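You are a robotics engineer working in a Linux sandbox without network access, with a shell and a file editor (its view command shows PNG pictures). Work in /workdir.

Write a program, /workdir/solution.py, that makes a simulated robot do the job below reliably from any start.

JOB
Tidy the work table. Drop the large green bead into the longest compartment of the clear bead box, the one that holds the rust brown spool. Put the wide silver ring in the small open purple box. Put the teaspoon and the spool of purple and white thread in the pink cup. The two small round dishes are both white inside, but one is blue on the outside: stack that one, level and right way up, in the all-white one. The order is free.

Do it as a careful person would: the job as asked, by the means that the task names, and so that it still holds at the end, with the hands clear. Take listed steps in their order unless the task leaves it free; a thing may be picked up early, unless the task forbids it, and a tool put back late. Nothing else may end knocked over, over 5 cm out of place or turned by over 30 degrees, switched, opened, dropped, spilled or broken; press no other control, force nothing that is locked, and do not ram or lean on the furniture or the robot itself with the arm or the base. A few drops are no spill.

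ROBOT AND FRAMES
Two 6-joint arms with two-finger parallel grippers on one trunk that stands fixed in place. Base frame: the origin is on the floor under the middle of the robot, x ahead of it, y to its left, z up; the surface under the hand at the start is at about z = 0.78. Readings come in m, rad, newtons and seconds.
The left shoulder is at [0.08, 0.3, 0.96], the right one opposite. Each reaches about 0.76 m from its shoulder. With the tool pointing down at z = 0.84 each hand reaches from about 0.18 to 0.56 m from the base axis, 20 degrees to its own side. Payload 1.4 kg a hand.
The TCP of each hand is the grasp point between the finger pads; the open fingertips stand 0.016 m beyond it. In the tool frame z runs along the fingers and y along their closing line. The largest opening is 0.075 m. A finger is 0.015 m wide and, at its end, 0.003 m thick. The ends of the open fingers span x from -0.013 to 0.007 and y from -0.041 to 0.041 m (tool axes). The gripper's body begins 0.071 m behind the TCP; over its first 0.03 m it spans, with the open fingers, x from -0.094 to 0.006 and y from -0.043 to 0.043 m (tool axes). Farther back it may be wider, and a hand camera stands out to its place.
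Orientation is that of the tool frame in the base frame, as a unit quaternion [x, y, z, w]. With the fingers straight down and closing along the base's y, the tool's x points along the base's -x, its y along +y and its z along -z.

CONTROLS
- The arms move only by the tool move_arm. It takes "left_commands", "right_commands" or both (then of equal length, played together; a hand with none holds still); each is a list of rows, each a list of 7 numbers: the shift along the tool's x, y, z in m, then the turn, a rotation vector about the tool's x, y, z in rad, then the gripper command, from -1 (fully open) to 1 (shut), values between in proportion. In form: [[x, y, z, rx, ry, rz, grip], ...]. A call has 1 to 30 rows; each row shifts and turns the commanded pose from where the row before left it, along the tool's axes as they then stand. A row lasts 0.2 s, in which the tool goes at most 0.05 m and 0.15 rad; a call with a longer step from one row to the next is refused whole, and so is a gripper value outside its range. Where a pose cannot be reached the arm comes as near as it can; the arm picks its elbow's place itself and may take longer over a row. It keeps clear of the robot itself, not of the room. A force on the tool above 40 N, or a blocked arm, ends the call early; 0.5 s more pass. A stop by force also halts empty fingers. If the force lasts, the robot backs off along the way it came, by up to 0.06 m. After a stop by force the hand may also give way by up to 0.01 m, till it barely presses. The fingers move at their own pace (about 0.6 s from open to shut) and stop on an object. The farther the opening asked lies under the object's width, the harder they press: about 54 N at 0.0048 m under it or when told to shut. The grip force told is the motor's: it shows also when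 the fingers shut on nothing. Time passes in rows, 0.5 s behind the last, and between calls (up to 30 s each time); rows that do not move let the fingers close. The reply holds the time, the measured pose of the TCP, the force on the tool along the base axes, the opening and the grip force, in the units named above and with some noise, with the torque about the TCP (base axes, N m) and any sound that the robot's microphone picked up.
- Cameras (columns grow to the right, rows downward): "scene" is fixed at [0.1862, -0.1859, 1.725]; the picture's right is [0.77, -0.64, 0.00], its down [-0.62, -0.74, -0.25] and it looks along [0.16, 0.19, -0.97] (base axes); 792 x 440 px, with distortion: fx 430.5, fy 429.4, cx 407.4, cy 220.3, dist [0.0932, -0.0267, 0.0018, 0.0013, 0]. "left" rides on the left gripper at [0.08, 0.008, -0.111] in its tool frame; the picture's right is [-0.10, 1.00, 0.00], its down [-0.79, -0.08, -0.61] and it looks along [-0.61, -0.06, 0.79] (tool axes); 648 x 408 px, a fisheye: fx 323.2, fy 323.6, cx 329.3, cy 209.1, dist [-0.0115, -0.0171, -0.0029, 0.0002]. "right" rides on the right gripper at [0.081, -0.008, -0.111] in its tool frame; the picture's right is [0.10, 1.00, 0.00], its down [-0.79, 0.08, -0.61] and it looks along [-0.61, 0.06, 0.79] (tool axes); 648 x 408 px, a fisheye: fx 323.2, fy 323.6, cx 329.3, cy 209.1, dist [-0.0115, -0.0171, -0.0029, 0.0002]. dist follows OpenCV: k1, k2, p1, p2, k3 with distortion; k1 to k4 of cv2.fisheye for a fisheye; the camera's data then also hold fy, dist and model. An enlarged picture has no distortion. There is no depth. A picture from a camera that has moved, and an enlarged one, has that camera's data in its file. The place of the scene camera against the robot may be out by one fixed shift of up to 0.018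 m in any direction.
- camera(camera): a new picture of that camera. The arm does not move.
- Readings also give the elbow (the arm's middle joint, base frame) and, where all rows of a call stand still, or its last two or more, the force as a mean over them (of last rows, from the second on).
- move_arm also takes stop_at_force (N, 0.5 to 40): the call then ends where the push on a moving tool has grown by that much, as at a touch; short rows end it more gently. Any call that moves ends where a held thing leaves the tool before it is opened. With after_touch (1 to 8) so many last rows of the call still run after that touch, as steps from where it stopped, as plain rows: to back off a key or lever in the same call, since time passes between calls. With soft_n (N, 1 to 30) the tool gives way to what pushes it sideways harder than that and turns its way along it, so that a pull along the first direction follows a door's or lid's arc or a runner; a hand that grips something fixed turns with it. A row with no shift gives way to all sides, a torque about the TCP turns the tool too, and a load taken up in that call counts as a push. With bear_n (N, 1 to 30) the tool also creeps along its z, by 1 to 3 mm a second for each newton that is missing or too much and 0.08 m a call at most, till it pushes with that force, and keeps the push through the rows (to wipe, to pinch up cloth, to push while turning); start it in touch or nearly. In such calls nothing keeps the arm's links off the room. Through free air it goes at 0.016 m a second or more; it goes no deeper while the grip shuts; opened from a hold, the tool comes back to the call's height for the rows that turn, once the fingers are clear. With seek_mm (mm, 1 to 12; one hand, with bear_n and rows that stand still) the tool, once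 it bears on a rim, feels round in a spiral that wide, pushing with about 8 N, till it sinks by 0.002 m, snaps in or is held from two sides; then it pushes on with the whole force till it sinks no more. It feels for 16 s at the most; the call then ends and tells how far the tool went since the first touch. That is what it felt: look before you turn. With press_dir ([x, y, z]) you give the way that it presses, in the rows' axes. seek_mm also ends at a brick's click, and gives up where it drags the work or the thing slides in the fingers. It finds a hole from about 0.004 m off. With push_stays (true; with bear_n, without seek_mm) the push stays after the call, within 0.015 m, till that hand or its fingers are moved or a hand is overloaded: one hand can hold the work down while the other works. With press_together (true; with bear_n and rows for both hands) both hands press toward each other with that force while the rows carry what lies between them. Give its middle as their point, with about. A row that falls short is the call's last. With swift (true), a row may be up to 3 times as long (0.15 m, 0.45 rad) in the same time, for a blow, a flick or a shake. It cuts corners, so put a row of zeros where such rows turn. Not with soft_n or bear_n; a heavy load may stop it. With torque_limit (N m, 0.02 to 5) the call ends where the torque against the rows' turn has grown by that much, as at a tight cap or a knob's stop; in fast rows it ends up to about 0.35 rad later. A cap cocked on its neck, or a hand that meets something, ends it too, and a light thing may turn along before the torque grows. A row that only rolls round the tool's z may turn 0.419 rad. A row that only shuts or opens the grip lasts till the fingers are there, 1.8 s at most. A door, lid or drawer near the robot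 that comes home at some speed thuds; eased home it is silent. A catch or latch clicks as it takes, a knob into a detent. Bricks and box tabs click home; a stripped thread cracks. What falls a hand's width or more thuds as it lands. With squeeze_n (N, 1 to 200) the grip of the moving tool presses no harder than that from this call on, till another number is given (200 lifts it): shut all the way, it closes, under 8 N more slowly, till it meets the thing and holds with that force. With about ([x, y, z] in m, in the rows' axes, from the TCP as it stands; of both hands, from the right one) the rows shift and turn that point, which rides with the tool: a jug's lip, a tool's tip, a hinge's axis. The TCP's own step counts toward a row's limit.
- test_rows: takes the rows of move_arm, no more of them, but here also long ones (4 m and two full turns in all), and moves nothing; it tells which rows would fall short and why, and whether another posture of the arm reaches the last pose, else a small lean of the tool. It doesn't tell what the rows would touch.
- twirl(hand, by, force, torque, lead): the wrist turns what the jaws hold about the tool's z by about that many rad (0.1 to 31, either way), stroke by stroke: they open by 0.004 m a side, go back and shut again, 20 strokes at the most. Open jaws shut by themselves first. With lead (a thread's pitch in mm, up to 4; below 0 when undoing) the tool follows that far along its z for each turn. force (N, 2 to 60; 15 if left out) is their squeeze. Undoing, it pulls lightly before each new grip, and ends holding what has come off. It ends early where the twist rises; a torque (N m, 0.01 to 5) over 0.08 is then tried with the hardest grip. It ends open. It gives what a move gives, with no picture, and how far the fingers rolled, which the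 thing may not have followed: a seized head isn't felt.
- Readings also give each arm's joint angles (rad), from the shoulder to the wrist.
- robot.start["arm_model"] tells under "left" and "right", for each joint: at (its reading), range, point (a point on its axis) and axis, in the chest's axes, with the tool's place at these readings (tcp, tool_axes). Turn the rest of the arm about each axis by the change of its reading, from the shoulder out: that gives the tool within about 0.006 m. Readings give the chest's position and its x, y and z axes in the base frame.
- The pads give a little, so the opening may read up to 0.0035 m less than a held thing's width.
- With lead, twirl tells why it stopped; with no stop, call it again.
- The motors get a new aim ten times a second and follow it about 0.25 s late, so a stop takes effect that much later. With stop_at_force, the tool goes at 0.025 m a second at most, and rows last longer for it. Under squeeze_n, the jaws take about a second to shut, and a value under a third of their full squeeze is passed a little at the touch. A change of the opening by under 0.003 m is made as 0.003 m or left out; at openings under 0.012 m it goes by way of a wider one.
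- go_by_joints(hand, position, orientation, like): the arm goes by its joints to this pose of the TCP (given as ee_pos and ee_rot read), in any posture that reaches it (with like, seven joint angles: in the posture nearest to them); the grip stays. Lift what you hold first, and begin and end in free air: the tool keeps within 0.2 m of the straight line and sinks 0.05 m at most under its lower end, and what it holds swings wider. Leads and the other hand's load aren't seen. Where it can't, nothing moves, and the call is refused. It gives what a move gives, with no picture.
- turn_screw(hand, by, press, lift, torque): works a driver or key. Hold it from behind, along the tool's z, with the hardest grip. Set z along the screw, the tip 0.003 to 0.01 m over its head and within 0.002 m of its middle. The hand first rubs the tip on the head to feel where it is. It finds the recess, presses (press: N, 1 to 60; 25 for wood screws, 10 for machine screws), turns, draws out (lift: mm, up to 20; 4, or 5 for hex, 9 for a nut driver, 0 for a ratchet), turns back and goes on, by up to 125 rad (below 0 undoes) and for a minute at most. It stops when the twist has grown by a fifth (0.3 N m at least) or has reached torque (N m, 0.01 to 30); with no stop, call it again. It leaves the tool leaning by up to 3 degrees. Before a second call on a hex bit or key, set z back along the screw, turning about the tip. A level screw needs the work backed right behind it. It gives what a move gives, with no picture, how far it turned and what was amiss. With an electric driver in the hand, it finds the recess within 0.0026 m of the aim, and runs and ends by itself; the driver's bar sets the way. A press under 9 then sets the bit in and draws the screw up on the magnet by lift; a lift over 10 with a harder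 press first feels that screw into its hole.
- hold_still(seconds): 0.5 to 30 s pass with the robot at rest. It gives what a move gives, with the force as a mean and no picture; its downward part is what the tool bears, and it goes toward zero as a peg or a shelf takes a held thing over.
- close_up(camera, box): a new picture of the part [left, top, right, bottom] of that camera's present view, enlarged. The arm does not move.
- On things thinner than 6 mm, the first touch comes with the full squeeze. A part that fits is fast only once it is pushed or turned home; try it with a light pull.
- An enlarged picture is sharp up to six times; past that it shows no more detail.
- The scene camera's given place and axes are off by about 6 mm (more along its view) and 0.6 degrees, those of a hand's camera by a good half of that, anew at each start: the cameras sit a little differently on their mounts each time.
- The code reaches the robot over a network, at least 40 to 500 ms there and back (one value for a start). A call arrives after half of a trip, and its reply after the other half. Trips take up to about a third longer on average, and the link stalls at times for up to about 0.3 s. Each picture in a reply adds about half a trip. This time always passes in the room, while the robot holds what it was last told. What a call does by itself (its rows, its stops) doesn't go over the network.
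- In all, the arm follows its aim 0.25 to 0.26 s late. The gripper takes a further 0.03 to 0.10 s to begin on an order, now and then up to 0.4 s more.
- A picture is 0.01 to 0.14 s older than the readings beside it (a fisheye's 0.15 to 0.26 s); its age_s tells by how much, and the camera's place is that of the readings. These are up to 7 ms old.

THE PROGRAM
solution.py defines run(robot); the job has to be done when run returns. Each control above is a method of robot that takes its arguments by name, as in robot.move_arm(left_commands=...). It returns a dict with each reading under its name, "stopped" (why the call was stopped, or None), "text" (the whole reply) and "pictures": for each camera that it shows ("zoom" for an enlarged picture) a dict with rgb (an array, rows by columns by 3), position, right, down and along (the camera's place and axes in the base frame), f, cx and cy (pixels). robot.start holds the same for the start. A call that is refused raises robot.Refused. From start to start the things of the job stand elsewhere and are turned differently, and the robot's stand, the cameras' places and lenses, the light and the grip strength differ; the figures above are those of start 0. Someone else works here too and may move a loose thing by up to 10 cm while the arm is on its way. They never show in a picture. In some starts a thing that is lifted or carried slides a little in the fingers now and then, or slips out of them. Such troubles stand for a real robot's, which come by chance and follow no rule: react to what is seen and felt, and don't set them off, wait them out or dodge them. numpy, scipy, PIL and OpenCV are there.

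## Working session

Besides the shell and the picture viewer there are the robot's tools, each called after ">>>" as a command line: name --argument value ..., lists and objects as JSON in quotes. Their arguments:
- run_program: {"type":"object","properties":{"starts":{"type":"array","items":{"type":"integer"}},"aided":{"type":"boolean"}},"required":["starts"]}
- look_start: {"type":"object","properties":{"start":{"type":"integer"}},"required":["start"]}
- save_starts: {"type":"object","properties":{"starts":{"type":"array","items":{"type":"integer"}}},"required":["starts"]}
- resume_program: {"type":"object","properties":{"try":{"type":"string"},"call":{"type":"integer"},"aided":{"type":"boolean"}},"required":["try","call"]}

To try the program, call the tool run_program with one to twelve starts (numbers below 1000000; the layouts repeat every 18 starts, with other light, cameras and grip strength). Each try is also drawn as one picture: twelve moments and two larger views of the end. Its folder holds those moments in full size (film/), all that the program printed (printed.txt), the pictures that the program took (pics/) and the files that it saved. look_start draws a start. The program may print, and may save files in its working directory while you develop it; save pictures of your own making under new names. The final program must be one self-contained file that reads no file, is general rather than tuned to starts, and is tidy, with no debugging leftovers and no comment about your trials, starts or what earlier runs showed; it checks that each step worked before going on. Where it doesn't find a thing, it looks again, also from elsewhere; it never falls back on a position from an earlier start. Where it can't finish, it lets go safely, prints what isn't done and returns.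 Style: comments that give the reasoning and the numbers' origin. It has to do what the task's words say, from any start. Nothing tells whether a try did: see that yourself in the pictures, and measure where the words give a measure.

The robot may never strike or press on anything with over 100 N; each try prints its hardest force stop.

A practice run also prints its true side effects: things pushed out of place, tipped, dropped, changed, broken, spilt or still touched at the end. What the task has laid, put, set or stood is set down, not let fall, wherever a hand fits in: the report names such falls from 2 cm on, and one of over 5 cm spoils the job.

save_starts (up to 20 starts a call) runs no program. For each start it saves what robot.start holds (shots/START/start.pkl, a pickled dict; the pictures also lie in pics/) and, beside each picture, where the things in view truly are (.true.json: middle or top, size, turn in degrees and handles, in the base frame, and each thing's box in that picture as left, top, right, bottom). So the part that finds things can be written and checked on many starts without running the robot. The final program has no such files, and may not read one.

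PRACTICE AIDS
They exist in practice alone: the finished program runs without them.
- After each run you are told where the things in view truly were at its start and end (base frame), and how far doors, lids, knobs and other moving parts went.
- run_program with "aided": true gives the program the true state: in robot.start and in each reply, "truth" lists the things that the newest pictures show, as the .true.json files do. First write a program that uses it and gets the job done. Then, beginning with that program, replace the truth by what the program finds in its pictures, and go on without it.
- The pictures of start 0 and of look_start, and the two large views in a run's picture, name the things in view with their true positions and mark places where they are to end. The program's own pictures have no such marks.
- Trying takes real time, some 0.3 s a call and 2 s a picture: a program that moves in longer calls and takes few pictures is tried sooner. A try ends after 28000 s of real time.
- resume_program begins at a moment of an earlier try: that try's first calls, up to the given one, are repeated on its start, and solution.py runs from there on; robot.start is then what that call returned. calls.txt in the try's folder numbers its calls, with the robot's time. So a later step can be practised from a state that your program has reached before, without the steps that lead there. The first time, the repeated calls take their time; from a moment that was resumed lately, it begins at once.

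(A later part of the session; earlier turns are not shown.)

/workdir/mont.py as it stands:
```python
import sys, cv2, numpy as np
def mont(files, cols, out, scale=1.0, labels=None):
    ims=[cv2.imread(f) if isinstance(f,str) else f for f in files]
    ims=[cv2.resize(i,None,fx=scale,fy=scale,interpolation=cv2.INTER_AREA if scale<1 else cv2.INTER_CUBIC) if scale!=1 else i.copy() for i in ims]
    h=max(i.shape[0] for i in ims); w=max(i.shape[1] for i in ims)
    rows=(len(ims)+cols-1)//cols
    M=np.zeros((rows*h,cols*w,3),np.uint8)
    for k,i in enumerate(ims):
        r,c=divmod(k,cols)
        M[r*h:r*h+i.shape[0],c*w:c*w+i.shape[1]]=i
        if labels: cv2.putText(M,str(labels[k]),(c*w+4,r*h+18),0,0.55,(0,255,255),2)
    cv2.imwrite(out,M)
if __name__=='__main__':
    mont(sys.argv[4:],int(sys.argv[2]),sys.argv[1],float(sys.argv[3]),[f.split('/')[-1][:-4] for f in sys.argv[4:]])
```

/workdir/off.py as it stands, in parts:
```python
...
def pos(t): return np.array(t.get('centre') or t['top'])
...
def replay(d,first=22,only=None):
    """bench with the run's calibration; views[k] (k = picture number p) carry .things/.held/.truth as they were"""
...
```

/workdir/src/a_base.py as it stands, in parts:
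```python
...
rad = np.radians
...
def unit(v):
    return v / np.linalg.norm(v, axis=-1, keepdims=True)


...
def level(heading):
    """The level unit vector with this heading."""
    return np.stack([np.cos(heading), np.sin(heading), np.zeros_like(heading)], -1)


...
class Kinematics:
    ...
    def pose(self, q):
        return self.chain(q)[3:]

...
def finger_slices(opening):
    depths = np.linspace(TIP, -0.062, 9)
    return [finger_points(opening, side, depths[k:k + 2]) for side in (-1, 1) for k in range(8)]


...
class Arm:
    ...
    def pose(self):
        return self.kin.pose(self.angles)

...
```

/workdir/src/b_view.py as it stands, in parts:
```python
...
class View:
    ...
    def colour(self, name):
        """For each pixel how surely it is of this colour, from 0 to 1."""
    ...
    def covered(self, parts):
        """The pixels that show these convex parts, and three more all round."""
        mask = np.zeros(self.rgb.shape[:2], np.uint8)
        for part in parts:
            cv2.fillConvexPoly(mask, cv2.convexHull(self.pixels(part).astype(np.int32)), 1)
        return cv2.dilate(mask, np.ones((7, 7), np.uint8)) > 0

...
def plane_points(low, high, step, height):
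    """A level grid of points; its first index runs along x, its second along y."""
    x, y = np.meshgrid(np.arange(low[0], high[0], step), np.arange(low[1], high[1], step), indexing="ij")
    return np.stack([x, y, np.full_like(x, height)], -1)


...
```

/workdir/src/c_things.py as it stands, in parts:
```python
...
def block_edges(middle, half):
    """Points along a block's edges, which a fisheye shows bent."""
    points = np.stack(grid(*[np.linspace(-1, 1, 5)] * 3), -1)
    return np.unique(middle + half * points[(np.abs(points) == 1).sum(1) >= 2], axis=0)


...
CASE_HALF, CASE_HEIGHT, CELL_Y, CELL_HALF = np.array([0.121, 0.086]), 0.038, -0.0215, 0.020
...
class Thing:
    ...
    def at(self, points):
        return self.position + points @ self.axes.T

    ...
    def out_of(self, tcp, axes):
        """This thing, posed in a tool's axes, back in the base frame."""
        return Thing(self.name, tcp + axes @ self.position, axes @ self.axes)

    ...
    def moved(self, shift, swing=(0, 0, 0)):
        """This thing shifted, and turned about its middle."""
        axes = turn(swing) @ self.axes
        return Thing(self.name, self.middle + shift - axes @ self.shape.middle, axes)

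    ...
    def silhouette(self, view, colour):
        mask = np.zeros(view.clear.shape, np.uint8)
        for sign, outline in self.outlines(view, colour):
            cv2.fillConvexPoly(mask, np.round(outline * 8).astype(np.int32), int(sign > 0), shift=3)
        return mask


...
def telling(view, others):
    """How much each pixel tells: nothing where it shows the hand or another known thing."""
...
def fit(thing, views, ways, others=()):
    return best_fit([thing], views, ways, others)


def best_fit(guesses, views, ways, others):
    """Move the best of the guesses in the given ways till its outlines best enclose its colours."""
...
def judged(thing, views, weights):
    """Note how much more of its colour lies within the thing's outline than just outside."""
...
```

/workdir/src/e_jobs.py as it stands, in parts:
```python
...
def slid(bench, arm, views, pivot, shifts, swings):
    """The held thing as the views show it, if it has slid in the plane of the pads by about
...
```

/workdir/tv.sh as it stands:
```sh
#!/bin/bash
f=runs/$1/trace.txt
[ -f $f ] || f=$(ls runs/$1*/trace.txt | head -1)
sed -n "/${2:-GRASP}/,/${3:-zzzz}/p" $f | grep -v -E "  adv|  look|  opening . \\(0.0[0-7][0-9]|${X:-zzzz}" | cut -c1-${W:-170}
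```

```bash
cd /workdir && W=150 X="prospect" ./tv.sh 021_start15 "GRASP ring" "GRASP blue" | head -24;  W=150 X="prospect|PLACE" ./tv.sh 021_start15 "GRASP spoon" "DONE spoon"; echo;  W=150 X="prospect|follow_up True" ./tv.sh 021_start10 "GRASP spool" | cut -c1-110
```

```text
 87 p31 169.6 GRASP ring -2 left [0.381 0.309 0.796] h0 t0 camz+111 cpu3
 91 p32 178.3 follow_up True ring [0.381 0.308 0.784] c0.65 s1.00 err(3.2 -1.3 1.5)
 93 p33 181.5 follow_up True ring [0.381 0.307 0.784] c0.80 s1.00 err(2.6 -1.7 1.5)
 97 p33 188.2   opening l (0.0, 25) 0.0269 25.2 [0.3814 0.3078 0.7972]
 98 p33 190.4 PLACE ring -6 [0.399 0.221 0.805] h90 t11 camz+125 low0.788 held (-0.5 -0.0 12.7) [-0.  1.  0.] [ 0.  0. -1.] c0.00 open 0.0269 (2.7 -0.
101 p34 193.5 NOTICED purple box [0.492 0.255 0.793] c0.89 s1.00 err(5.0 -0.0 0.0) -0
101 p34 193.5 follow_up True purple box [0.492 0.255 0.793] c0.89 s1.00 err(5.0 -0.0 0.0) -0
101 p34 193.5 PLACE ring -26 [0.492 0.253 0.805] h90 t11 camz+125 low0.788 held (-0.5 -0.0 12.7) [-0.  1.  0.] [ 0.  0. -1.] c0.00 open 0.0269 (4.6 -1
101 p34 193.5 PLACE ring -6 [0.492 0.257 0.805] h-90 t11 camz+125 low0.788 held (-0.5 -0.0 12.7) [-0.  1.  0.] [ 0.  0. -1.] c0.00 open 0.0269 (4.6 -1
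104 p35 201.2 follow_up True purple box [0.49  0.256 0.793] c0.83 s0.85 err(3.3 0.7 0.0) -0
104 p35 201.2 PLACE ring -6 [0.49  0.258 0.805] h-90 t11 camz+125 low0.788 held (-0.5 -0.0 12.7) [-0.  1.  0.] [ 0.  0. -1.] c0.00 open 0.0269 (2.6 1.
108 p35 207.9 SETBACK in advance the left arm was stopped: stopped in row 6 (left hand): the held thing left the tool; the commanded pose is now the m
114 p35 216.4 find_again ring
120 p37 224.9 found True ring [0.495 0.253 0.784] c0.71 s1.00 err(4.6 -0.5 -1.5)
122 p37 230.0 GRASP ring -inf None None cpu0
122 p37 230.0 SETBACK in take no hand can take the ring where it lies
122 p37 230.0 find_again ring
128 p39 238.5 found True ring [0.495 0.253 0.784] c0.70 s0.99 err(4.6 -0.5 -1.5)
130 p39 243.7 GRASP ring -inf None None cpu0
130 p39 243.7 SETBACK in take no hand can take the ring where it lies
130 p39 243.7 find_again ring
136 p41 252.2 found True ring [0.495 0.254 0.784] c0.71 s0.98 err(4.8 -0.4 -1.5)
138 p41 257.3 GRASP ring -inf None None cpu0
138 p41 257.3 SETBACK in take no hand can take the ring where it lies
226 p59 392.3 GRASP spoon 3 left [0.474 0.132 0.796] h-89 t14 camz+127 cpu2
230 p60 398.9 follow_up True spoon [0.474 0.105 0.787] c0.65 s1.00 err(4.3 1.1 0.2) -0
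232 p61 402.1 follow_up True spoon [0.474 0.105 0.787] c0.61 s1.00 err(4.3 0.6 0.2) 0
236 p61 408.9   opening l (0.0, 25) 0.0069 43.5 [0.473  0.1318 0.7977]
239 p61 413.5 SETBACK in travel the left arm was stopped: stopped in row 5 (left hand): the held thing left the tool; the commanded pose is now the me
243 p61 419.8 find_again spoon
249 p63 428.9 found True spoon [0.483 0.143 0.787] c0.68 s1.00 err(3.9 0.9 0.2) -0
251 p63 434.8 GRASP spoon 0 left [0.484 0.183 0.796] h-92 t27 camz+63 cpu2
255 p64 441.9 follow_up False spoon [0.483 0.143 0.787] c0.36 s0.96 err(3.9 0.9 0.2) -0
255 p64 441.9 find_again spoon
263 p66 456.5 found True spoon [0.483 0.143 0.787] c0.72 s1.00 err(3.6 0.6 0.2) -0
265 p66 462.3 GRASP spoon 0 left [0.484 0.182 0.796] h-92 t27 camz+63 cpu2
269 p67 469.1 follow_up True spoon [0.482 0.14  0.787] c0.41 s0.99 err(3.3 -1.5 0.2) -1
271 p68 472.3 follow_up False spoon [0.482 0.14  0.787] c0.41 s0.99 err(3.3 -1.5 0.2) -1
271 p68 472.3 SETBACK in take the spoon is not where it was
274 p68 480.5 find_again spoon
280 p70 489.4 found True spoon [0.483 0.143 0.787] c0.71 s1.00 err(3.6 0.6 0.2) -0
282 p70 495.1 GRASP spoon -2 left [0.484 0.168 0.796] h-92 t7 camz+121 cpu2
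286 p71 500.9 follow_up True spoon [0.483 0.143 0.787] c0.67 s1.00 err(3.8 1.3 0.2) 0
289 p72 505.4 follow_up True spoon [0.483 0.142 0.787] c0.52 s0.98 err(3.6 0.4 0.2) 1
294 p72 513.4   opening l (0.0, 25) 0.0067 43.5 [0.4837 0.1673 0.7974]
304 p75 528.3 follow_up True cup [0.389 0.004 0.818] c0.85 s0.81 err(3.1 -1.8 -0.5)
320 p81 544.7 HOLD moved 14.3 turn 7.9 spoon [ 0.389 -0.04   0.955] c0.84 s0.47 err(6.8 0.0 -5.0) -8 tilt 93 91
328 p84 554.2 HOLD moved 11.4 turn 4.3 spoon [ 0.39  -0.031  0.94 ] c0.84 s0.53 err(6.9 3.6 3.2) 176 tilt 94 88
333 p85 562.5 RELEASE spoon [ 0.389 -0.014  0.867] c0.00 s0.00 err(6.6 3.2 1.0) 174 low0.797 tilt 89
337 p86 567.9 follow_up True cup [0.389 0.004 0.818] c0.86 s0.79 err(2.9 -1.9 -0.5)
337 p86 567.9 DONE spoon True spoon [ 0.421 -0.017  0.838] c0.00 s0.00 err(40.4 9.3 -14.2) 69

163 p46 317.9 GRASP spool 0 left [ 0.324 -0.213  0.805] h-14 t33 camz+127 cpu3
168 p47 332.9 BLOCKED l (2.1 -6.2 8.1) lead (0.9 6.1 -9.5) z0.8329 F [-3.  8.  1.]
178 p48 347.4   opening l (0.0, 25) 0.0378 21.8 [ 0.3219 -0.2121  0.8045]
179 p48 350.0 PLACE spool 3 [ 0.502 -0.149  0.862] h-29 t63 camz-21 low0.787 held (23.5 -0.0 19.3) [0.89 0.   
186 p50 360.5 HOLD moved 4.2 turn 3.2 spool [ 0.506 -0.151  0.928] c0.67 s0.98 err(0.2 -1.0 -0.4) -4 tilt 92 9
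186 p50 360.5 PLACE spool 2 [ 0.501 -0.152  0.864] h-29 t59 camz-13 low0.787 held (23.8 -0.0 20.9) [0.86 0.   
192 p52 368.3 HOLD moved 13.0 turn 2.9 spool [ 0.507 -0.154  0.897] c0.72 s0.86 err(0.2 -0.3 -12.9) -14 tilt 8
192 p52 368.3 PLACE spool 1 [ 0.499 -0.151  0.875] h-29 t62 camz-20 low0.787 held (34.0 -0.0 27.1) [ 0.89 -0. 
196 p52 377.6 PLACE spool 3 [ 0.502 -0.147  0.875] h-59 t62 camz-20 low0.787 held (34.0 -0.0 27.1) [ 0.89 -0. 
205 p55 387.1 HOLD moved 13.3 turn 5.7 spool [ 0.51  -0.154  0.945] c0.57 s0.98 err(4.2 -0.8 2.0) -0 tilt 96 9
205 p55 387.1 PLACE spool -3 [ 0.5   -0.142  0.865] h-59 t63 camz-21 low0.787 held (24.2 -0.0 21.9) [ 0.84 -0.
212 p58 396.5 HOLD moved 14.1 turn 0.4 spool [ 0.503 -0.149  0.896] c0.56 s0.85 err(1.0 -1.2 -9.6) -24 tilt 95
212 p58 396.5 PLACE spool -2 [ 0.501 -0.145  0.879] h-59 t63 camz-22 low0.787 held (37.8 -0.0 25.7) [0.84 0.  
216 p58 406.1 PLACE spool 3 [ 0.506 -0.153  0.878] h-45 t57 camz-8 low0.787 held (37.8 -0.0 25.7) [0.84 0.   0
223 p60 413.0 HOLD moved 14.4 turn 3.9 spool [ 0.51  -0.155  0.938] c0.67 s0.99 err(0.7 -0.9 -2.7) -2 tilt 85 
223 p60 413.0 PLACE spool 0 [ 0.501 -0.149  0.866] h-44 t61 camz-17 low0.787 held (25.8 -0.0 23.3) [ 0.88 -0. 
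232 p63 425.0 HOLD moved 13.4 turn 2.3 spool [ 0.507 -0.154  0.898] c0.63 s0.85 err(1.2 -2.5 -10.4) 17 tilt 88
232 p63 425.0 PLACE spool 1 [ 0.502 -0.149  0.879] h-45 t63 camz-22 low0.787 held (38.3 0.0 27.2) [0.9  0.   0
236 p63 434.3 PLACE spool 3 [ 0.505 -0.147  0.879] h-75 t63 camz-22 low0.787 held (38.3 0.0 27.2) [0.9  0.   0
245 p66 443.8 HOLD moved 12.9 turn 3.1 spool [ 0.508 -0.154  0.942] c0.63 s0.98 err(2.0 -1.6 3.2) -19 tilt 93 
245 p66 443.8 PLACE spool -0 [ 0.505 -0.148  0.868] h-75 t60 camz-15 low0.787 held (27.4 0.0 22.8) [ 0.87 -0. 
253 p69 454.3 HOLD moved 13.4 turn 4.5 spool [ 0.507 -0.152  0.897] c0.62 s0.86 err(0.9 -1.2 -8.2) 4 tilt 86 8
253 p69 454.3 PLACE spool 0 [ 0.505 -0.146  0.879] h-75 t65 camz-26 low0.787 held (38.4 0.0 27.3) [ 0.91 -0.  
257 p69 464.1 PLACE spool 3 [ 0.501 -0.148  0.879] h-45 t65 camz-26 low0.787 held (38.4 0.0 27.3) [ 0.91 -0.  
266 p72 473.7 HOLD moved 8.4 turn 5.2 spool [ 0.505 -0.155  0.94 ] c0.59 s0.99 err(1.0 -1.8 1.3) -6 tilt 95 92
266 p72 473.7 PLACE spool -2 [ 0.504 -0.151  0.873] h-45 t59 camz-13 low0.787 held (33.1 0.0 24.6) [ 0.86 -0. 
273 p74 483.1 HOLD moved 11.2 turn 4.5 spool [ 0.506 -0.153  0.893] c0.69 s0.88 err(1.0 0.2 -12.5) 3 tilt 85 8
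273 p74 483.1 PLACE spool -1 [ 0.5   -0.148  0.882] h-45 t64 camz-24 low0.787 held (40.4 0.0 30.1) [ 0.9  -0. 
283 p75 501.1 RELEASE spool [ 0.507 -0.154  0.833] c0.00 s0.00 err(2.7 -1.5 -13.8) -32 low0.788 tilt 92
291 p77 514.2 DONE spool True spool [ 0.506 -0.154  0.828] c0.00 s0.00 err(1.0 0.1 -1.5) -29
295 p77 524.0 GRASP spoon 1 right [ 0.327 -0.092  0.795] h59 t39 camz+34 cpu3
308 p79 548.3   opening r (0.0, 25) 0.0067 21.1 [ 0.3281 -0.0882  0.7968]
309 p79 550.7 PLACE spoon -0 [ 0.518 -0.162  0.898] h-45 t50 camz+133 low0.796 held (-18.2 -0.0 27.7) [-0.77 -
316 p81 561.9 PLACE spoon -3 [ 0.517 -0.161  0.898] h-45 t50 camz+133 low0.796 held (-18.2 -0.0 27.7) [-0.77 -
321 p83 567.9 PLACE spoon -3 [ 0.517 -0.161  0.898] h-45 t50 camz+133 low0.796 held (-18.2 -0.0 27.7) [-0.77 -
325 p85 573.4 HOLD moved 10.0 turn 2.3 spoon [ 0.529 -0.172  0.966] c0.64 s0.75 err(-2.7 7.1 1.7) 3 tilt 92 94
325 p85 573.4 PLACE spoon -4 [ 0.523 -0.167  0.897] h-45 t47 camz+134 low0.796 held (-22.0 -0.0 21.6) [-0.74 -
331 p87 582.4 HOLD moved 6.0 turn 3.5 spoon [ 0.533 -0.177  0.934] c0.65 s0.73 err(-3.3 8.5 2.8) 12 tilt 93 91
331 p87 582.4 PLACE spoon -4 [ 0.525 -0.169  0.895] h-45 t44 camz+135 low0.796 held (-21.7 -0.0 19.4) [-0.7  -
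337 p87 594.2 BLOCKED r (2.2 -2.0 8.8) lead (-3.6 5.0 -12.8) z0.9158 F [1. 0. 1.]
348 p87 613.6 PLACE spoon -1 [ 0.508 -0.12   0.894] h89 t39 camz+137 low0.796 held (-21.7 -0.0 19.4) [-0.7  -0
356 p89 629.5 PLACE spoon -4 [ 0.515 -0.129  0.894] h89 t39 camz+137 low0.796 held (-21.7 -0.0 19.4) [-0.7  -0
360 p91 634.6 PLACE spoon -3 [ 0.515 -0.129  0.894] h89 t39 camz+137 low0.796 held (-21.7 -0.0 19.4) [-0.7  -0
364 p93 640.3 HOLD moved 16.9 turn 1.7 spoon [ 0.515 -0.104  0.955] c0.75 s0.86 err(3.0 -1.1 -5.0) -10 tilt 87
364 p93 640.3 PLACE spoon -10 [ 0.521 -0.14   0.904] h75 t37 camz+137 low0.796 held (-18.9 -0.0 34.3) [-0.68 -
369 p95 648.9 HOLD moved 3.5 turn 1.8 spoon [ 0.525 -0.116  0.932] c0.78 s0.95 err(2.8 -0.6 -3.7) -9 tilt 87 8
369 p95 648.9 PLACE spoon -4 [ 0.521 -0.14   0.904] h75 t35 camz+137 low0.796 held (-17.6 -0.0 34.7) [-0.65 -0
374 p96 659.3 RELEASE spoon [ 0.523 -0.133  0.865] c0.00 s0.00 err(3.1 0.5 -5.1) -6 low0.796 tilt 85
378 p97 665.5 DONE spoon True spoon [ 0.515 -0.132  0.856] c0.00 s0.00 err(-6.7 -5.3 4.2) 18
```

```bash
cd /workdir && cat off.py | head -70; cat show.py; python3 show.py 021_start9 3 26:raw 26:clear 26:rust 27:raw 27:clear 27:rust 28:raw 28:clear 29:raw
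```

```text
"""offline: load a logged run and rebuild arms/views"""
import pickle, glob, sys, time, cv2, numpy as np
from mont import mont
def source():
    return ''.join(open(f).read() for f in sorted(glob.glob('/workdir/src/[a-j]_*.py')))
exec(compile(source(),'sol','exec'))
NAMES={'large green ceramic bead':'bead','wide silver ring':'ring','flat bracelet box':'box','long cell of the bead box':'cell','bead spoon':'spoon','weighing cup':'cup','spool of purple and white waxed thread':'spool','dish for finished pieces':'blue','trinket dish':'white'}
class Fake:
    class Refused(Exception): pass
    def __init__(s,st): s.start=st
def truth_of(r):
    t=r.get('truth') or []
    if isinstance(t,dict): t=t.get('things',t)
    return {NAMES.get(k['name'],k['name']):k for k in t}
def load_run(d,limit=None):
    log=pickle.load(open(d+'/log.pkl','rb')); rd=dict(log[0][3]); rb=Fake(log[0][3])
    arms={n:Arm(rb,n,rd) for n in('left','right')}; views=[]; T=truth_of(log[0][3])
    files=sorted(f for f in glob.glob(d+'/pics/*.png') if not f.split('/')[-1].startswith('000') and not f.endswith('scene.png') and not f.endswith('zoom.png'))
    k=0
    for name,n,kw,r in log[1:]:
        if name=='note': continue
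        if name=='camera':
            c=kw['camera']
            if c=='scene': continue
            p=dict(r['pictures'][c]); p['rgb']=cv2.imread(files[k])[...,::-1].copy()
            v=View(arms[c],p); v.file=files[k]; v.n=n; k+=1; T.update(truth_of(r)); v.truth=dict(T); views.append(v)
            if limit and k>=limit: break
        elif name in('move_arm','hold_still'): rd.update(r)
    return log,list(arms.values()),views,T
def pos(t): return np.array(t.get('centre') or t['top'])
def bgr(v): return np.ascontiguousarray(v.rgb[...,::-1])

def calibrated(d):
    import os
    log,arms,views,T=load_run(d,22); f=d+'/cal.pkl'
    if not os.path.exists(f):
        calibrate(arms,views); pickle.dump(([(a.offsets,a.mount,a.kin.shift) for a in arms],[v.play for v in views]),open(f,'wb'))
    A,P=pickle.load(open(f,'rb'))
    for a,x in zip(arms,A): a.offsets,a.mount,a.kin.shift=x
    for v,p in zip(views,P): v.play=p; v.place()
    return log,arms,views,T
PAL=dict(wood=(60,110,140),white=(255,255,255),green=(0,255,0),pink=(190,160,255),mat=(160,0,160),rust=(0,60,255),purple=(200,0,80),thread=(255,200,0),navy=(255,0,0),yellow=(0,255,255),black=(40,40,40))
def classpic(v):
    return (np.clip(sum(v.colour(k)[...,None]*np.float32(c) for k,c in PAL.items()),0,255)*v.clear[...,None]).astype(np.uint8)

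TN={'bead':'bead','ring':'ring','purple box':'box','cup':'cup','spool':'spool','spoon':'spoon','white dish':'white','blue dish':'blue','bead box':'cell'}
def err(th,T):
    t=T[TN[th.name]]; p=th.at(np.array([0,CELL_Y,0])) if th.name=='bead box' else th.middle
    e=(p-pos(t))*1000; e[2]=(th.position[2]-(t['foot_top_z'][0] if 'foot_top_z' in t else .784))*1000
    P=th.shape.period; dy=np.degrees((heading_of(th.axes[:,0])-rad(t['yaw'])+P/2)%P-P/2) if P else 0
    return '(%.1f %.1f %.1f|%.0f c%.2f s%.2f)'%(*e,dy,th.contrast,th.seen)
def draw(v,things,im=None):
    im=bgr(v) if im is None else im
    for th in things:
        for c in th.shape.layers:
            for s_,o in th.outlines(v,c): cv2.polylines(im,[np.round(o*8).astype(np.int32)],True,(0,0,255),1,cv2.LINE_AA,3)
    return im

def bench_of(d):
    log,arms,views,T=calibrated(d); B=Bench(arms[0].robot); B.arms=arms
    for a in arms:
        q=posture(a,*PARKED); a.aim=q-a.zeros; a.readings[a.name+'_joint angles']=np.insert(a.aim,2,0)
    B.take_stock(views)
    return B,views,T
def clutter_pic(B):
    h=(B.clutter<0).sum(2); im=cv2.applyColorMap((h*20).clip(0,255).astype(np.uint8),cv2.COLORMAP_JET); im[h==0]=255
    im=cv2.resize(im,None,fx=6,fy=6,interpolation=cv2.INTER_NEAREST)
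    for th in B.things.values():
        p=(th.at(th.shape.points)[:,:2]-REACH_LOW)/VOXEL*6+3; cv2.polylines(im,[cv2.convexHull(p[:,::-1].astype(np.int32))],True,(0,0,0))
    return im
"""show.py run out-cols k k k[:colour] ..."""
exec(open('off.py').read())
d=glob.glob('runs/'+sys.argv[1]+'*')[0]; ks=[a.split(':') for a in sys.argv[3:]]
B,V=replay(d,0,[int(k[0]) for k in ks]); ims=[]
for k in ks:
    v=V[int(k[0])]
    if len(k)==1: ims.append(draw(v,[*v.things.values(),*v.held.values()]))
    elif k[1]=='raw': ims.append(bgr(v))
    elif k[1]=='c': ims.append(classpic(v))
    else: ims.append(cv2.cvtColor((np.clip(v.colour(k[1]),0,1)*v.clear*255).astype(np.uint8),cv2.COLOR_GRAY2BGR))
mont(ims,int(sys.argv[2]),'v/s.png',1 if int(sys.argv[2])<3 else 0.75,sys.argv[3:])
```

View /workdir/v/s.png

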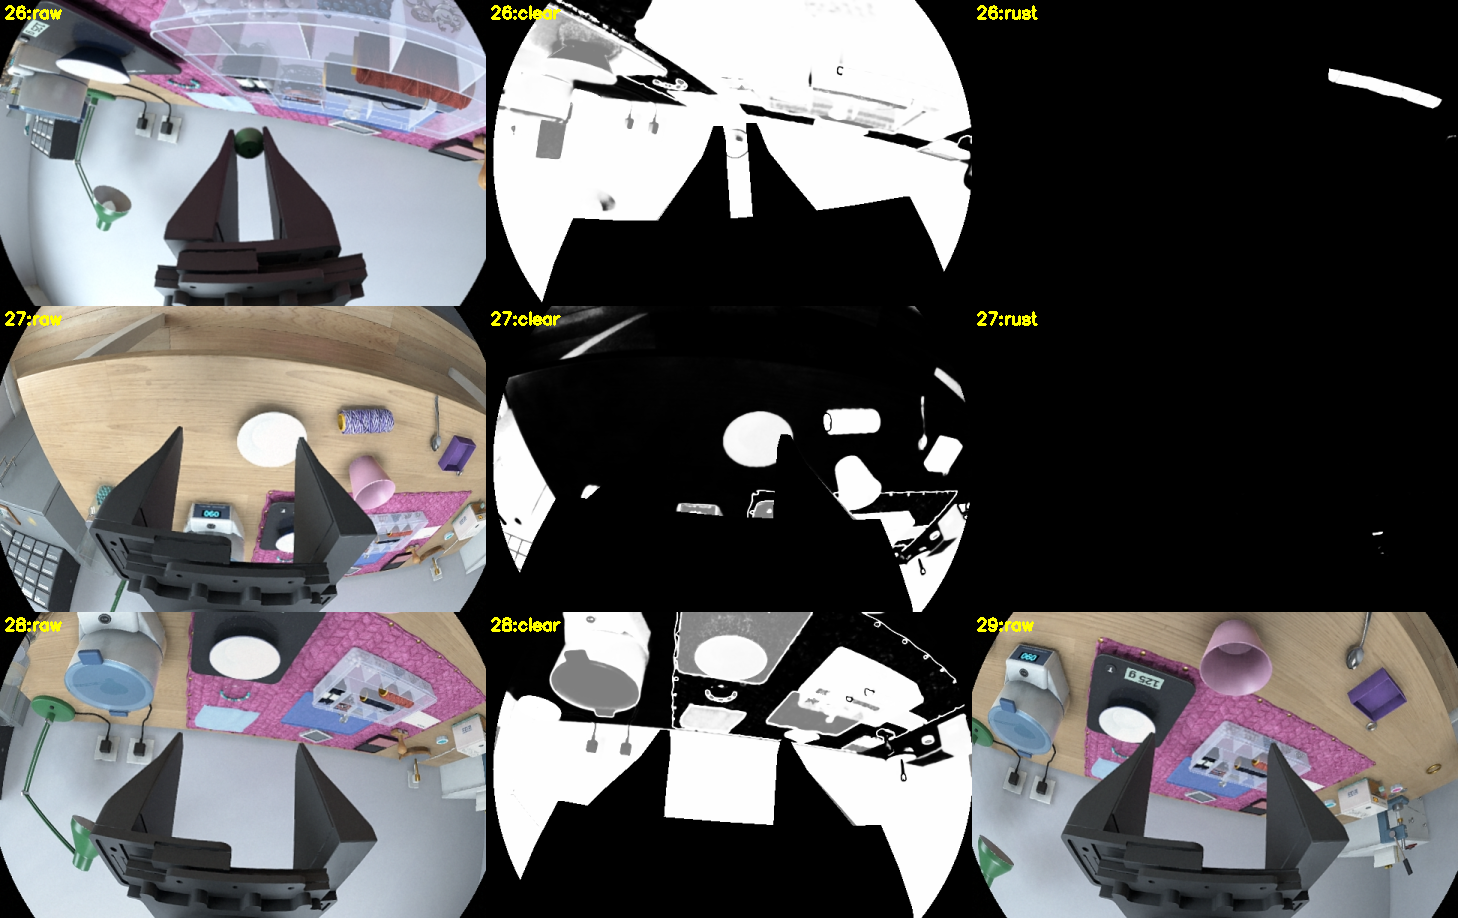

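```bash
cd /workdir && sed -n '71,200p' off.py; cat > bb_test.py <<'EOF'
exec(open('off.py').read())
import re
for d in sorted(glob.glob('runs/01[89]_*')+glob.glob('runs/021_*')):
    L=open(d+'/trace.txt').read().split('\n')
    ks=[]
    for i,l in enumerate(L):
        if 'follow_up' in l and 'bead box' in l and not any('DONE' in x for x in L[i:i+2]):
            ks.append(int(l.split()[1][1:]))
    ks=ks[:1]+ks[5:]
    if not ks: continue
    B,V=replay(d,0,ks)
    for k in ks:
        v=V[k]; old=v.things['bead box']; oth=[t for n,t in v.things.items() if n!='bead box']
        shifts = plane_points((-0.1, -0.1), (0.11, 0.11), 0.02, 0.0).reshape(-1, 3)
        a=best_fit([old.moved(s) for s in shifts],[v],old.level_ways,oth)
        b=fit(old,[v],old.level_ways,oth); c=judged(old.moved(0),[v],[telling(v,oth)])
        def rust(t):
            m=t.silhouette(v,'rust')*v.clear; r=v.colour('rust')*v.clear
            near=cv2.dilate(m,np.ones((41,41),np.uint8)); return '%.2f/%.2f'%((r*m).sum()/(m.sum()+10),(r*m).sum()/((r*near).sum()+10))
        print(d[5:],k,'glob',(1000*(a.position-old.position))[:2].round(),'%.2f'%a.contrast,'loc',(1000*(b.position-old.position))[:2].round(),'%.2f'%b.contrast,'old %.2f'%c.contrast,rust(old),'elev %.0f'%np.degrees(np.arcsin(unit(v.position-old.at(np.array([-.044,CELL_Y,.033])))[2])),flush=True)
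EOF
python3 bb_test.py
```

```text
def replay(d,first=22,only=None):
    """bench with the run's calibration; views[k] (k = picture number p) carry .things/.held/.truth as they were"""
    log=pickle.load(open(d+'/log.pkl','rb')); S=pickle.load(open(d+'/bench.pkl','rb')); B=Bench(Fake(log[0][3])); rd=B.arms[0].readings
    arms={a.name:a for a in B.arms}
    for a,x in zip(B.arms,S['cal']): a.offsets,a.mount,a.kin.shift=x
    B.mat,B.scale=[mkslab(x) for x in S.get('slabs',(None,None))]; B.clutter=S['clutter']; B.things={n:Thing(n,*v) for n,v in S['things'].items()}
    files=sorted(f for f in glob.glob(d+'/pics/*.png') if not f.split('/')[-1].startswith('000') and not f.endswith('scene.png') and not f.endswith('zoom.png'))
    k=0; views={}; T=truth_of(log[0][3]); st=None
    for name,n,kw,r in log[1:]:
        if name=='note':
            if r[0]=='state': st=r[1]
            if r[0]=='play' and k in views:
                v=views[k]; v.play=r[1]; v.place(); v.arm.play=r[1]; v.held={x[0]:Thing(*x).out_of(*arms[a].pose) for a,x in st['held'].items()}
            if r[0]=='play': arms[c].play=r[1]
        elif name=='camera':
            c=kw['camera']; T.update(truth_of(r)); k+=1
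            if (k>first and (only is None or k in only)) or arms[c].wood is None:
                p=dict(r['pictures'][c]); p['rgb']=cv2.imread(files[k-1])[...,::-1].copy()
                v=View(arms[c],p); v.file=files[k-1]; v.n=n; v.k=k; v.truth=dict(T)
                v.things={n:Thing(n,*x) for n,x in st['things'].items()}
                v.held={x[0]:Thing(*x).out_of(*arms[a].pose) for a,x in st['held'].items()}
                v.held_own={x[0]:(arms[a],arms[a].pose,Thing(*x)) for a,x in st['held'].items()}
                v.readings=dict(rd)
                if k>first: views[k]=v
        elif name in('move_arm','hold_still'): rd.update(r)
    return B,views
def crop(im,c,h=100,s=2):
    x,y=map(int,c); im=cv2.copyMakeBorder(im,h,h,h,h,0); x=min(max(x,0),im.shape[1]-2*h); y=min(max(y,0),im.shape[0]-2*h)
    return cv2.resize(im[y:y+2*h,x:x+2*h],None,fx=s,fy=s,interpolation=cv2.INTER_CUBIC)

def mkslab(x):
    if x is None: return None
    s=Slab.__new__(Slab); s.__dict__.update(x); return s

def parked_bench(d):
    B,V=replay(d,0,[])
    for a in B.arms:
        a.play=np.zeros(6); q=posture(a,*PARKED); a.aim=a.command=q-a.zeros; a.readings[a.name+'_joint angles']=np.insert(a.aim,2,0)
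    B.first_things=list(B.things.values())
    return B
018_start11 25 glob [ 3. -1.] 0.66 loc [ 3. -1.] 0.66 old 0.63 0.61/0.99 elev 30
018_start2 25 glob [-0.  1.] 0.63 loc [-0.  1.] 0.63 old 0.54 0.66/0.94 elev 27
018_start5 26 glob [22. -8.] 0.46 loc [ 19. -10.] 0.48 old 0.25 0.40/0.81 elev 25
018_start5 134 glob [ 19. -15.] 0.47 loc [ 12. -11.] 0.41 old 0.28 0.44/0.86 elev 25
018_start5 139 glob [ 15. -19.] 0.43 loc [ 13. -10.] 0.39 old 0.26 0.41/0.84 elev 24
018_start5 144 glob [ 21. -12.] 0.46 loc [13. -9.] 0.44 old 0.29 0.44/0.89 elev 24
018_start5 149 glob [ 19. -17.] 0.48 loc [13. -9.] 0.41 old 0.29 0.44/0.87 elev 25
018_start5 154 glob [ 21. -16.] 0.44 loc [ 21. -16.] 0.44 old 0.25 0.40/0.82 elev 24
018_start5 159 glob [ 15. -15.] 0.44 loc [ 19. -16.] 0.45 old 0.27 0.43/0.86 elev 24
018_start5 164 glob [ 16. -12.] 0.43 loc [ 7. -7.] 0.36 old 0.30 0.46/0.89 elev 25
018_start5 175 glob [ 21. -18.] 0.47 loc [ 15. -11.] 0.41 old 0.21 0.38/0.79 elev 24
018_start5 180 glob [ 20. -17.] 0.46 loc [ 21. -14.] 0.44 old 0.25 0.41/0.83 elev 24
018_start5 185 glob [ 18. -16.] 0.45 loc [13. -8.] 0.38 old 0.23 0.40/0.81 elev 24
018_start5 190 glob [ 20. -16.] 0.45 loc [ 14. -12.] 0.43 old 0.27 0.42/0.85 elev 25
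018_start5 195 glob [ 22. -16.] 0.46 loc [ 18. -16.] 0.48 old 0.23 0.41/0.82 elev 24
018_start5 200 glob [ 18. -17.] 0.47 loc [ 18. -15.] 0.45 old 0.24 0.39/0.82 elev 24
018_start5 205 glob [ 20. -17.] 0.44 loc [ 19. -14.] 0.46 old 0.23 0.40/0.83 elev 24
018_start5 210 glob [ 20. -16.] 0.43 loc [ 16. -16.] 0.44 old 0.27 0.42/0.83 elev 25
018_start5 221 glob [ 17. -13.] 0.47 loc [ 19. -13.] 0.46 old 0.28 0.42/0.87 elev 24
018_start7 26 glob [ 4. -0.] 0.43 loc [ 4. -0.] 0.43 old 0.34 0.32/0.70 elev 19
018_start8 26 glob [4. 3.] 0.37 loc [4. 3.] 0.37 old 0.24 0.34/0.73 elev 22
019_start0 25 glob [ 9. -5.] 0.61 loc [ 9. -5.] 0.61 old 0.59 0.58/0.98 elev 28
019_start1 29 glob [ 5. -2.] 0.62 loc [ 5. -2.] 0.62 old 0.59 0.56/0.99 elev 28
019_start13 25 glob [-0.  3.] 0.56 loc [-0.  3.] 0.56 old 0.54 0.48/0.95 elev 18
019_start3 26 glob [ 4. -1.] 0.42 loc [ 4. -1.] 0.42 old 0.31 0.35/0.72 elev 21
019_start4 26 glob [20. -6.] 0.34 loc [13. -7.] 0.37 old 0.19 0.33/0.75 elev 23
019_start8 26 glob [ 6. -3.] 0.34 loc [ 6. -3.] 0.34 old 0.18 0.30/0.66 elev 22
021_start10 26 glob [4. 0.] 0.38 loc [4. 0.] 0.38 old 0.24 0.27/0.63 elev 20
021_start12 25 glob [0. 1.] 0.63 loc [0. 1.] 0.63 old 0.63 0.72/0.97 elev 42
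021_start14 26 glob [13. -6.] 0.30 loc [ 8. -3.] 0.33 old 0.22 0.33/0.78 elev 23
021_start15 26 glob [ 5. -0.] 0.42 loc [ 5. -0.] 0.42 old 0.31 0.31/0.67 elev 20
021_start6 25 glob [ 9. -4.] 0.64 loc [ 9. -4.] 0.64 old 0.63 0.59/0.99 elev 28
021_start9 26 glob [ 17. -11.] 0.48 loc [15. -3.] 0.40 old 0.27 0.41/0.84 elev 24
021_start9 134 glob [ 20. -12.] 0.50 loc [12. -7.] 0.45 old 0.27 0.41/0.84 elev 24
021_start9 151 glob [12. -7.] 0.46 loc [17. -9.] 0.48 old 0.26 0.39/0.82 elev 23
```

```bash
cd /workdir && cat > bb_test.py <<'EOF'
exec(open('off.py').read())
def score(t,views):
    inside=near=area=0
    for v in views:
        m=t.silhouette(v,'rust')*v.clear; r=v.colour('rust')*v.clear
        wide=v.covered([t.at(block_edges([-0.044,CELL_Y,0.033],[0.1,0.05,0.002]))])
        inside+=(r*m).sum(); near+=(r*wide).sum(); area+=m.sum()
    return inside/(area+10),inside/(near+10)
for d in sorted(glob.glob('runs/01[89]_*')+glob.glob('runs/021_*')):
    L=open(d+'/trace.txt').read().split('\n')
    ks=[];ds=[]
    for i,l in enumerate(L):
        if 'follow_up' in l and 'bead box' in l:
            (ds if any('DONE' in x for x in L[i:i+2]) else ks).append(int(l.split()[1][1:]))
    if not ks or not ds: continue
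    B,V=replay(d,0,[ks[0],ds[0],ds[0]-1])
    out=''
    for vs in ([V[ks[0]]],[V[ds[0]-1],V[ds[0]]]):
        old=vs[0].things['bead box']
        ok=lambda s:s[0]>0.15 and s[1]>0.5
        out+=' | %.2f/%.2f '%score(old,vs)+' '.join(''.join('X' if ok(score(old.moved(r*level(np.array(a))),vs)) else '.' for a in rad(np.arange(0,360,45))) for r in (0.02,0.035,0.06))
    print(d[5:].ljust(12),out,flush=True)
EOF
python3 bb_test.py
```

```text
018_start11   | 0.61/0.99 XXXX.XXX ..X...X. ........ | 0.87/0.94 ..X.XXX. ......X. ......X.
018_start2    | 0.66/0.94 .XXX..XX ..X...X. ........ | 0.75/0.98 .XXX.XXX ..X...X. ........
018_start5    | 0.40/0.81 XXX...XX .XX...XX ........ | 0.92/0.90 ..XX.XX. ......X. ........
018_start7    | 0.32/0.70 XXX...XX XX.....X ........ | 0.84/0.99 ..X..XXX ......X. ......X.
018_start8    | 0.34/0.73 XXX...XX XX.....X ........ | 0.00/0.00 ........ ........ ........
019_start0    | 0.58/0.98 XXXX.XXX ..X...X. ........ | 0.86/0.94 ....XXX. ......X. ......X.
019_start1    | 0.56/0.99 XXXX.XXX ..X...X. ........ | 0.97/0.92 ..X..XX. ......X. ........
019_start13   | 0.48/0.95 XXX...XX ..X...X. ........ | 0.76/0.97 ..XXXXX. ..X...X. ........
019_start3    | 0.35/0.72 XXX...XX XX.....X ........ | 0.81/0.98 ..X..XX. ......X. ........
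019_start4    | 0.33/0.75 XXX...XX XX.....X ........ | 0.81/0.99 .....XXX ......X. ......X.
019_start8    | 0.30/0.66 XXX...XX XX.....X ........ | 0.82/0.99 ..X..XXX ......X. ........
021_start10   | 0.27/0.63 XX....XX XX.....X ........ | 0.83/0.99 ..X..XX. ......X. ........
021_start12   | 0.72/0.97 .XXX.XXX ..X...X. ........ | 0.90/0.92 ..X..XX. ......X. ........
021_start14   | 0.33/0.78 XXX...XX XX.....X ........ | 0.91/0.92 ..X..XXX ......X. ........
021_start15   | 0.31/0.67 XXX...XX XX.....X ........ | 0.91/0.92 ..X..XX. ......X. ........
021_start6    | 0.59/0.99 XXXX.XXX ..X...X. ........ | 0.95/0.91 ..X..XX. ......X. ......X.
021_start9    | 0.41/0.84 XXX...XX .XX...XX ........ | 0.96/0.92 ..X..XX. ......X. ........
```

```bash
cd /workdir && grep -n -B8 "DONE bead" runs/018_start8/trace.txt | cut -c1-120 | head -12; python3 show.py 018_start8 3 29 30 31; python3 show.py 021_start10 3 49 50 51 52 51:spool 52:spool && cp v/s.png v/s2.png;  python3 show.py 018_start8 3 29 30 29:rust
```

```text
28- 74 p28 145.4 PLACE bead -21 [0.702 0.012 0.842] h-30 t61 camz-2 low0.830 held (-2.8 0.0 9.8) [0.5  0.87 0.  ] [ 0.  
29- 75 p28 147.3   adv l (0.4 -0.4 -0.4) lead (0.9 1.8 -6.0) z0.8610 F [-7.  3.  1.]
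30- 76 p28 149.1   adv l (-0.7 -0.8 -0.7) lead (2.3 0.4 -4.6) z0.8422 F [-8.  3.  1.]
31- 77 p29 149.1 RELEASE bead [0.712 0.01  0.84 ] c0.00 s0.00 err(1.4 -3.0 2.5) low0.831 tilt 62
32- 78 p29 150.2   opening l (0.0262,) 0.026 0.1 [0.7052 0.0124 0.8455]
33- 82 p30 155.8   look l (-1.6 -0.8 -2.9)
34- 85 p31 161.0   look r (-1.9 -1.2 -2.8)
35- 85 p31 161.0 follow_up True bead box [0.711 0.049 0.784] c0.74 s1.00 err(1.4 -0.9 -2.0) 0
36: 85 p31 161.0 DONE bead True bead [ 0.723 -0.057  0.793] c0.91 s1.00 err(3.1 -1.9 -2.0)
```

View /workdir/v/s.png

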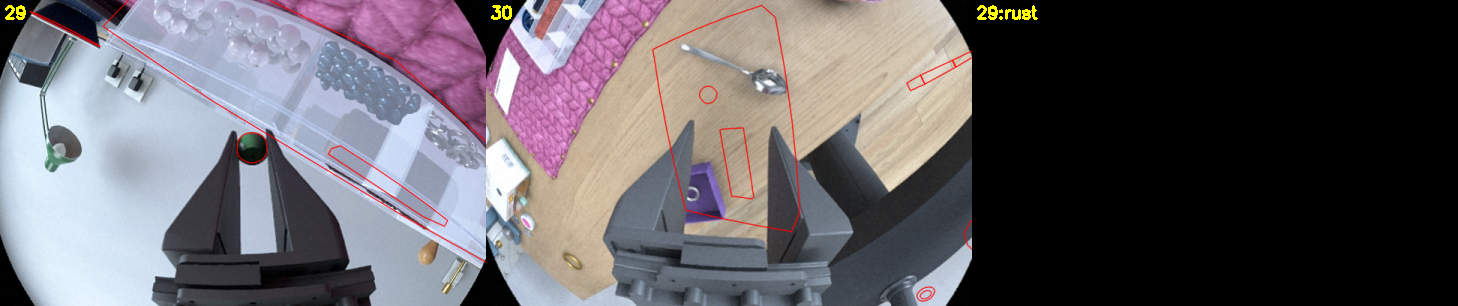

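View /workdir/v/s2.png

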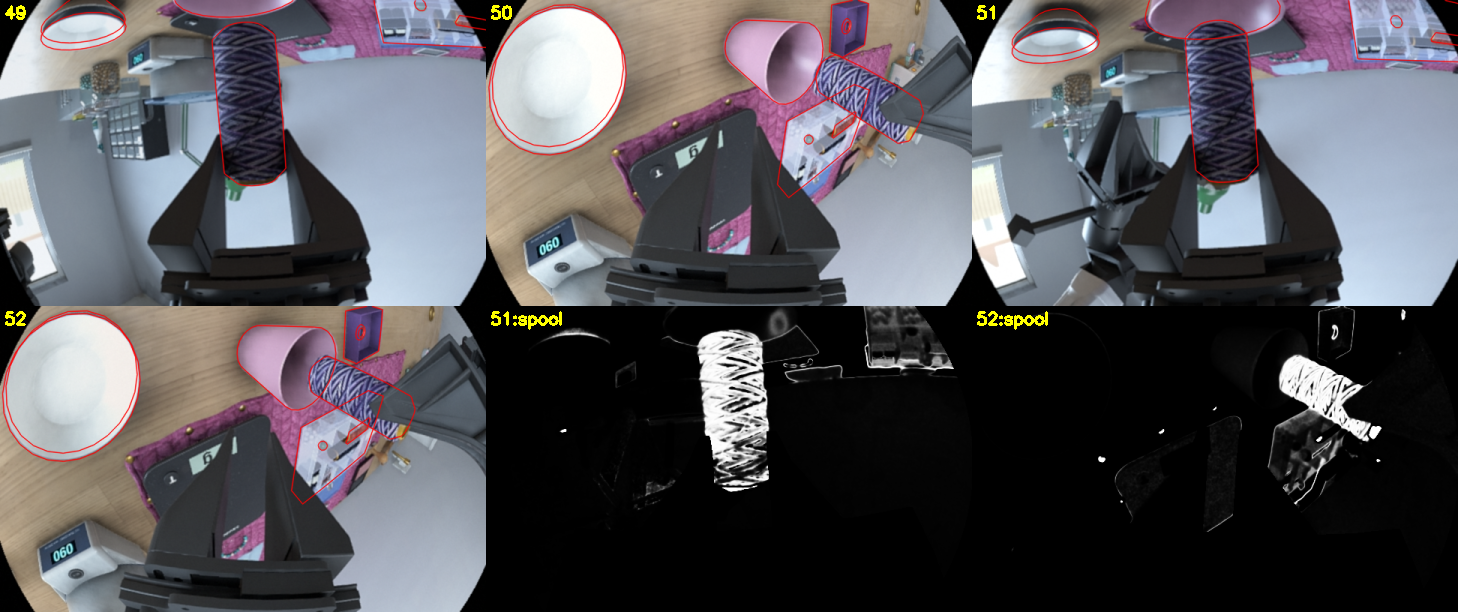

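```bash
cd /workdir && sed -i "s/files=sorted(f for f in glob.glob(d+'\/pics\/\*.png') if not f.split('\/')\[-1\].startswith('000') and not f.endswith('scene.png') and not f.endswith('zoom.png'))/files=sorted((f for f in glob.glob(d+'\/pics\/*.png') if not f.split('\/')[-1].startswith('000') and not f.endswith('scene.png') and not f.endswith('zoom.png')),key=lambda f:int(f.split('\/')[-1].split('_')[0]))/" off.py && cat > hold_test.py <<'EOF'
exec(open('off.py').read())
class BB:
    def __init__(s,things,skip): s.t=things; s.skip=skip
    def besides(s,*n): return [t for k,t in s.t.items() if k not in n and k not in s.skip]
class AA:
    def __init__(s,pose,h): s.pose=pose; s.h=h
    def carried(s): return s.h.out_of(*s.pose)
E=[]
for d in sorted(glob.glob('runs/01[89]_*')+glob.glob('runs/021_*')):
    ks=[int(l.split()[1][1:]) for l in open(d+'/trace.txt') if 'HOLD moved' in l and ' spool ' in l][:4]
    if not ks: continue
    B,V=replay(d,0,[j for k in ks for j in range(k-3,k+1)]); out=''
    for k in ks:
        w=V[k]; arm,pose,h=w.held_own['spool']
        own=[V[j] for j in range(k-3,k+1) if V[j].arm is arm][-1]
        w.clear&=~w.covered([pose[0]+p@pose[1].T for p in finger_slices(0.038)])
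        T=pos(w.truth['spool']); off=w.things['cup'].middle-pos(w.truth['cup'])
        e=[]
        for skip in ((),('cup',)):
            a=AA(pose,h); r=slid(BB(w.things,skip),a,[own,w],pose[0],[-0.012,0,0.012],rad(np.arange(-40,41,8)))
            e.append(1000*(r.middle-T)[2]); e.append(r.contrast)
        out+=' | %5.1f %.2f %5.1f %.2f'%tuple(e); E.append(e)
    print(d[5:].ljust(12),out,flush=True)
print(np.sqrt((np.array(E)**2).mean(0)))
EOF
python3 hold_test.py
```

```text
018_start11   |   3.3 0.69   1.4 0.68 |  -0.0 0.68   0.3 0.66
018_start13   |   4.7 0.54   5.1 0.55 |   3.1 0.55   5.2 0.55
018_start2    |  -1.5 0.70   0.2 0.70 |  -0.2 0.68  -0.2 0.68
018_start5    | -11.5 0.59  -0.1 0.59 | -16.0 0.58   0.3 0.60
018_start7    |  -3.1 0.77  -2.9 0.76 |  -4.6 0.76  -2.7 0.76
018_start8    |  -1.6 0.67  -0.7 0.67 | -14.8 0.67   0.0 0.66 |  -1.4 0.63  -1.4 0.63 | -13.3 0.67  -0.4 0.67
019_start0    |  -1.6 0.75  -1.6 0.72 |  -3.6 0.75  -2.5 0.72
019_start1    |   3.7 0.73   2.5 0.73 |   1.0 0.73   2.4 0.72
019_start13   |   4.7 0.56   4.4 0.59 |   4.3 0.56   4.0 0.58
019_start3    | -17.2 0.62  -0.1 0.62 | -16.6 0.64  -0.5 0.64
019_start4    |  -1.9 0.72  -0.2 0.69 |  -1.9 0.75  -0.5 0.72
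019_start8    |  -1.9 0.60  -1.0 0.60 | -13.5 0.64   0.0 0.63 |  -0.1 0.62  -0.1 0.62 |  -0.7 0.65  -0.7 0.63
021_start10   |  -0.4 0.67  -0.3 0.67 | -12.9 0.72  -0.7 0.67 |   2.2 0.57   2.2 0.57 |  -9.6 0.56   3.5 0.52
021_start12   |  -8.9 0.73  -0.0 0.68 |  -7.0 0.69  -0.4 0.67
021_start14   |   1.5 0.66   1.5 0.65 |  -1.8 0.69  -0.3 0.68
021_start15   |  -7.8 0.58  -1.7 0.49 |  -9.1 0.59  -2.2 0.55
021_start6    |   2.6 0.61   2.6 0.61 |   1.7 0.65   1.6 0.64
021_start9    |   1.3 0.51   1.3 0.50 |   0.6 0.58   0.7 0.57
[7.32657095 0.65362054 2.02129503 0.64230389]
```

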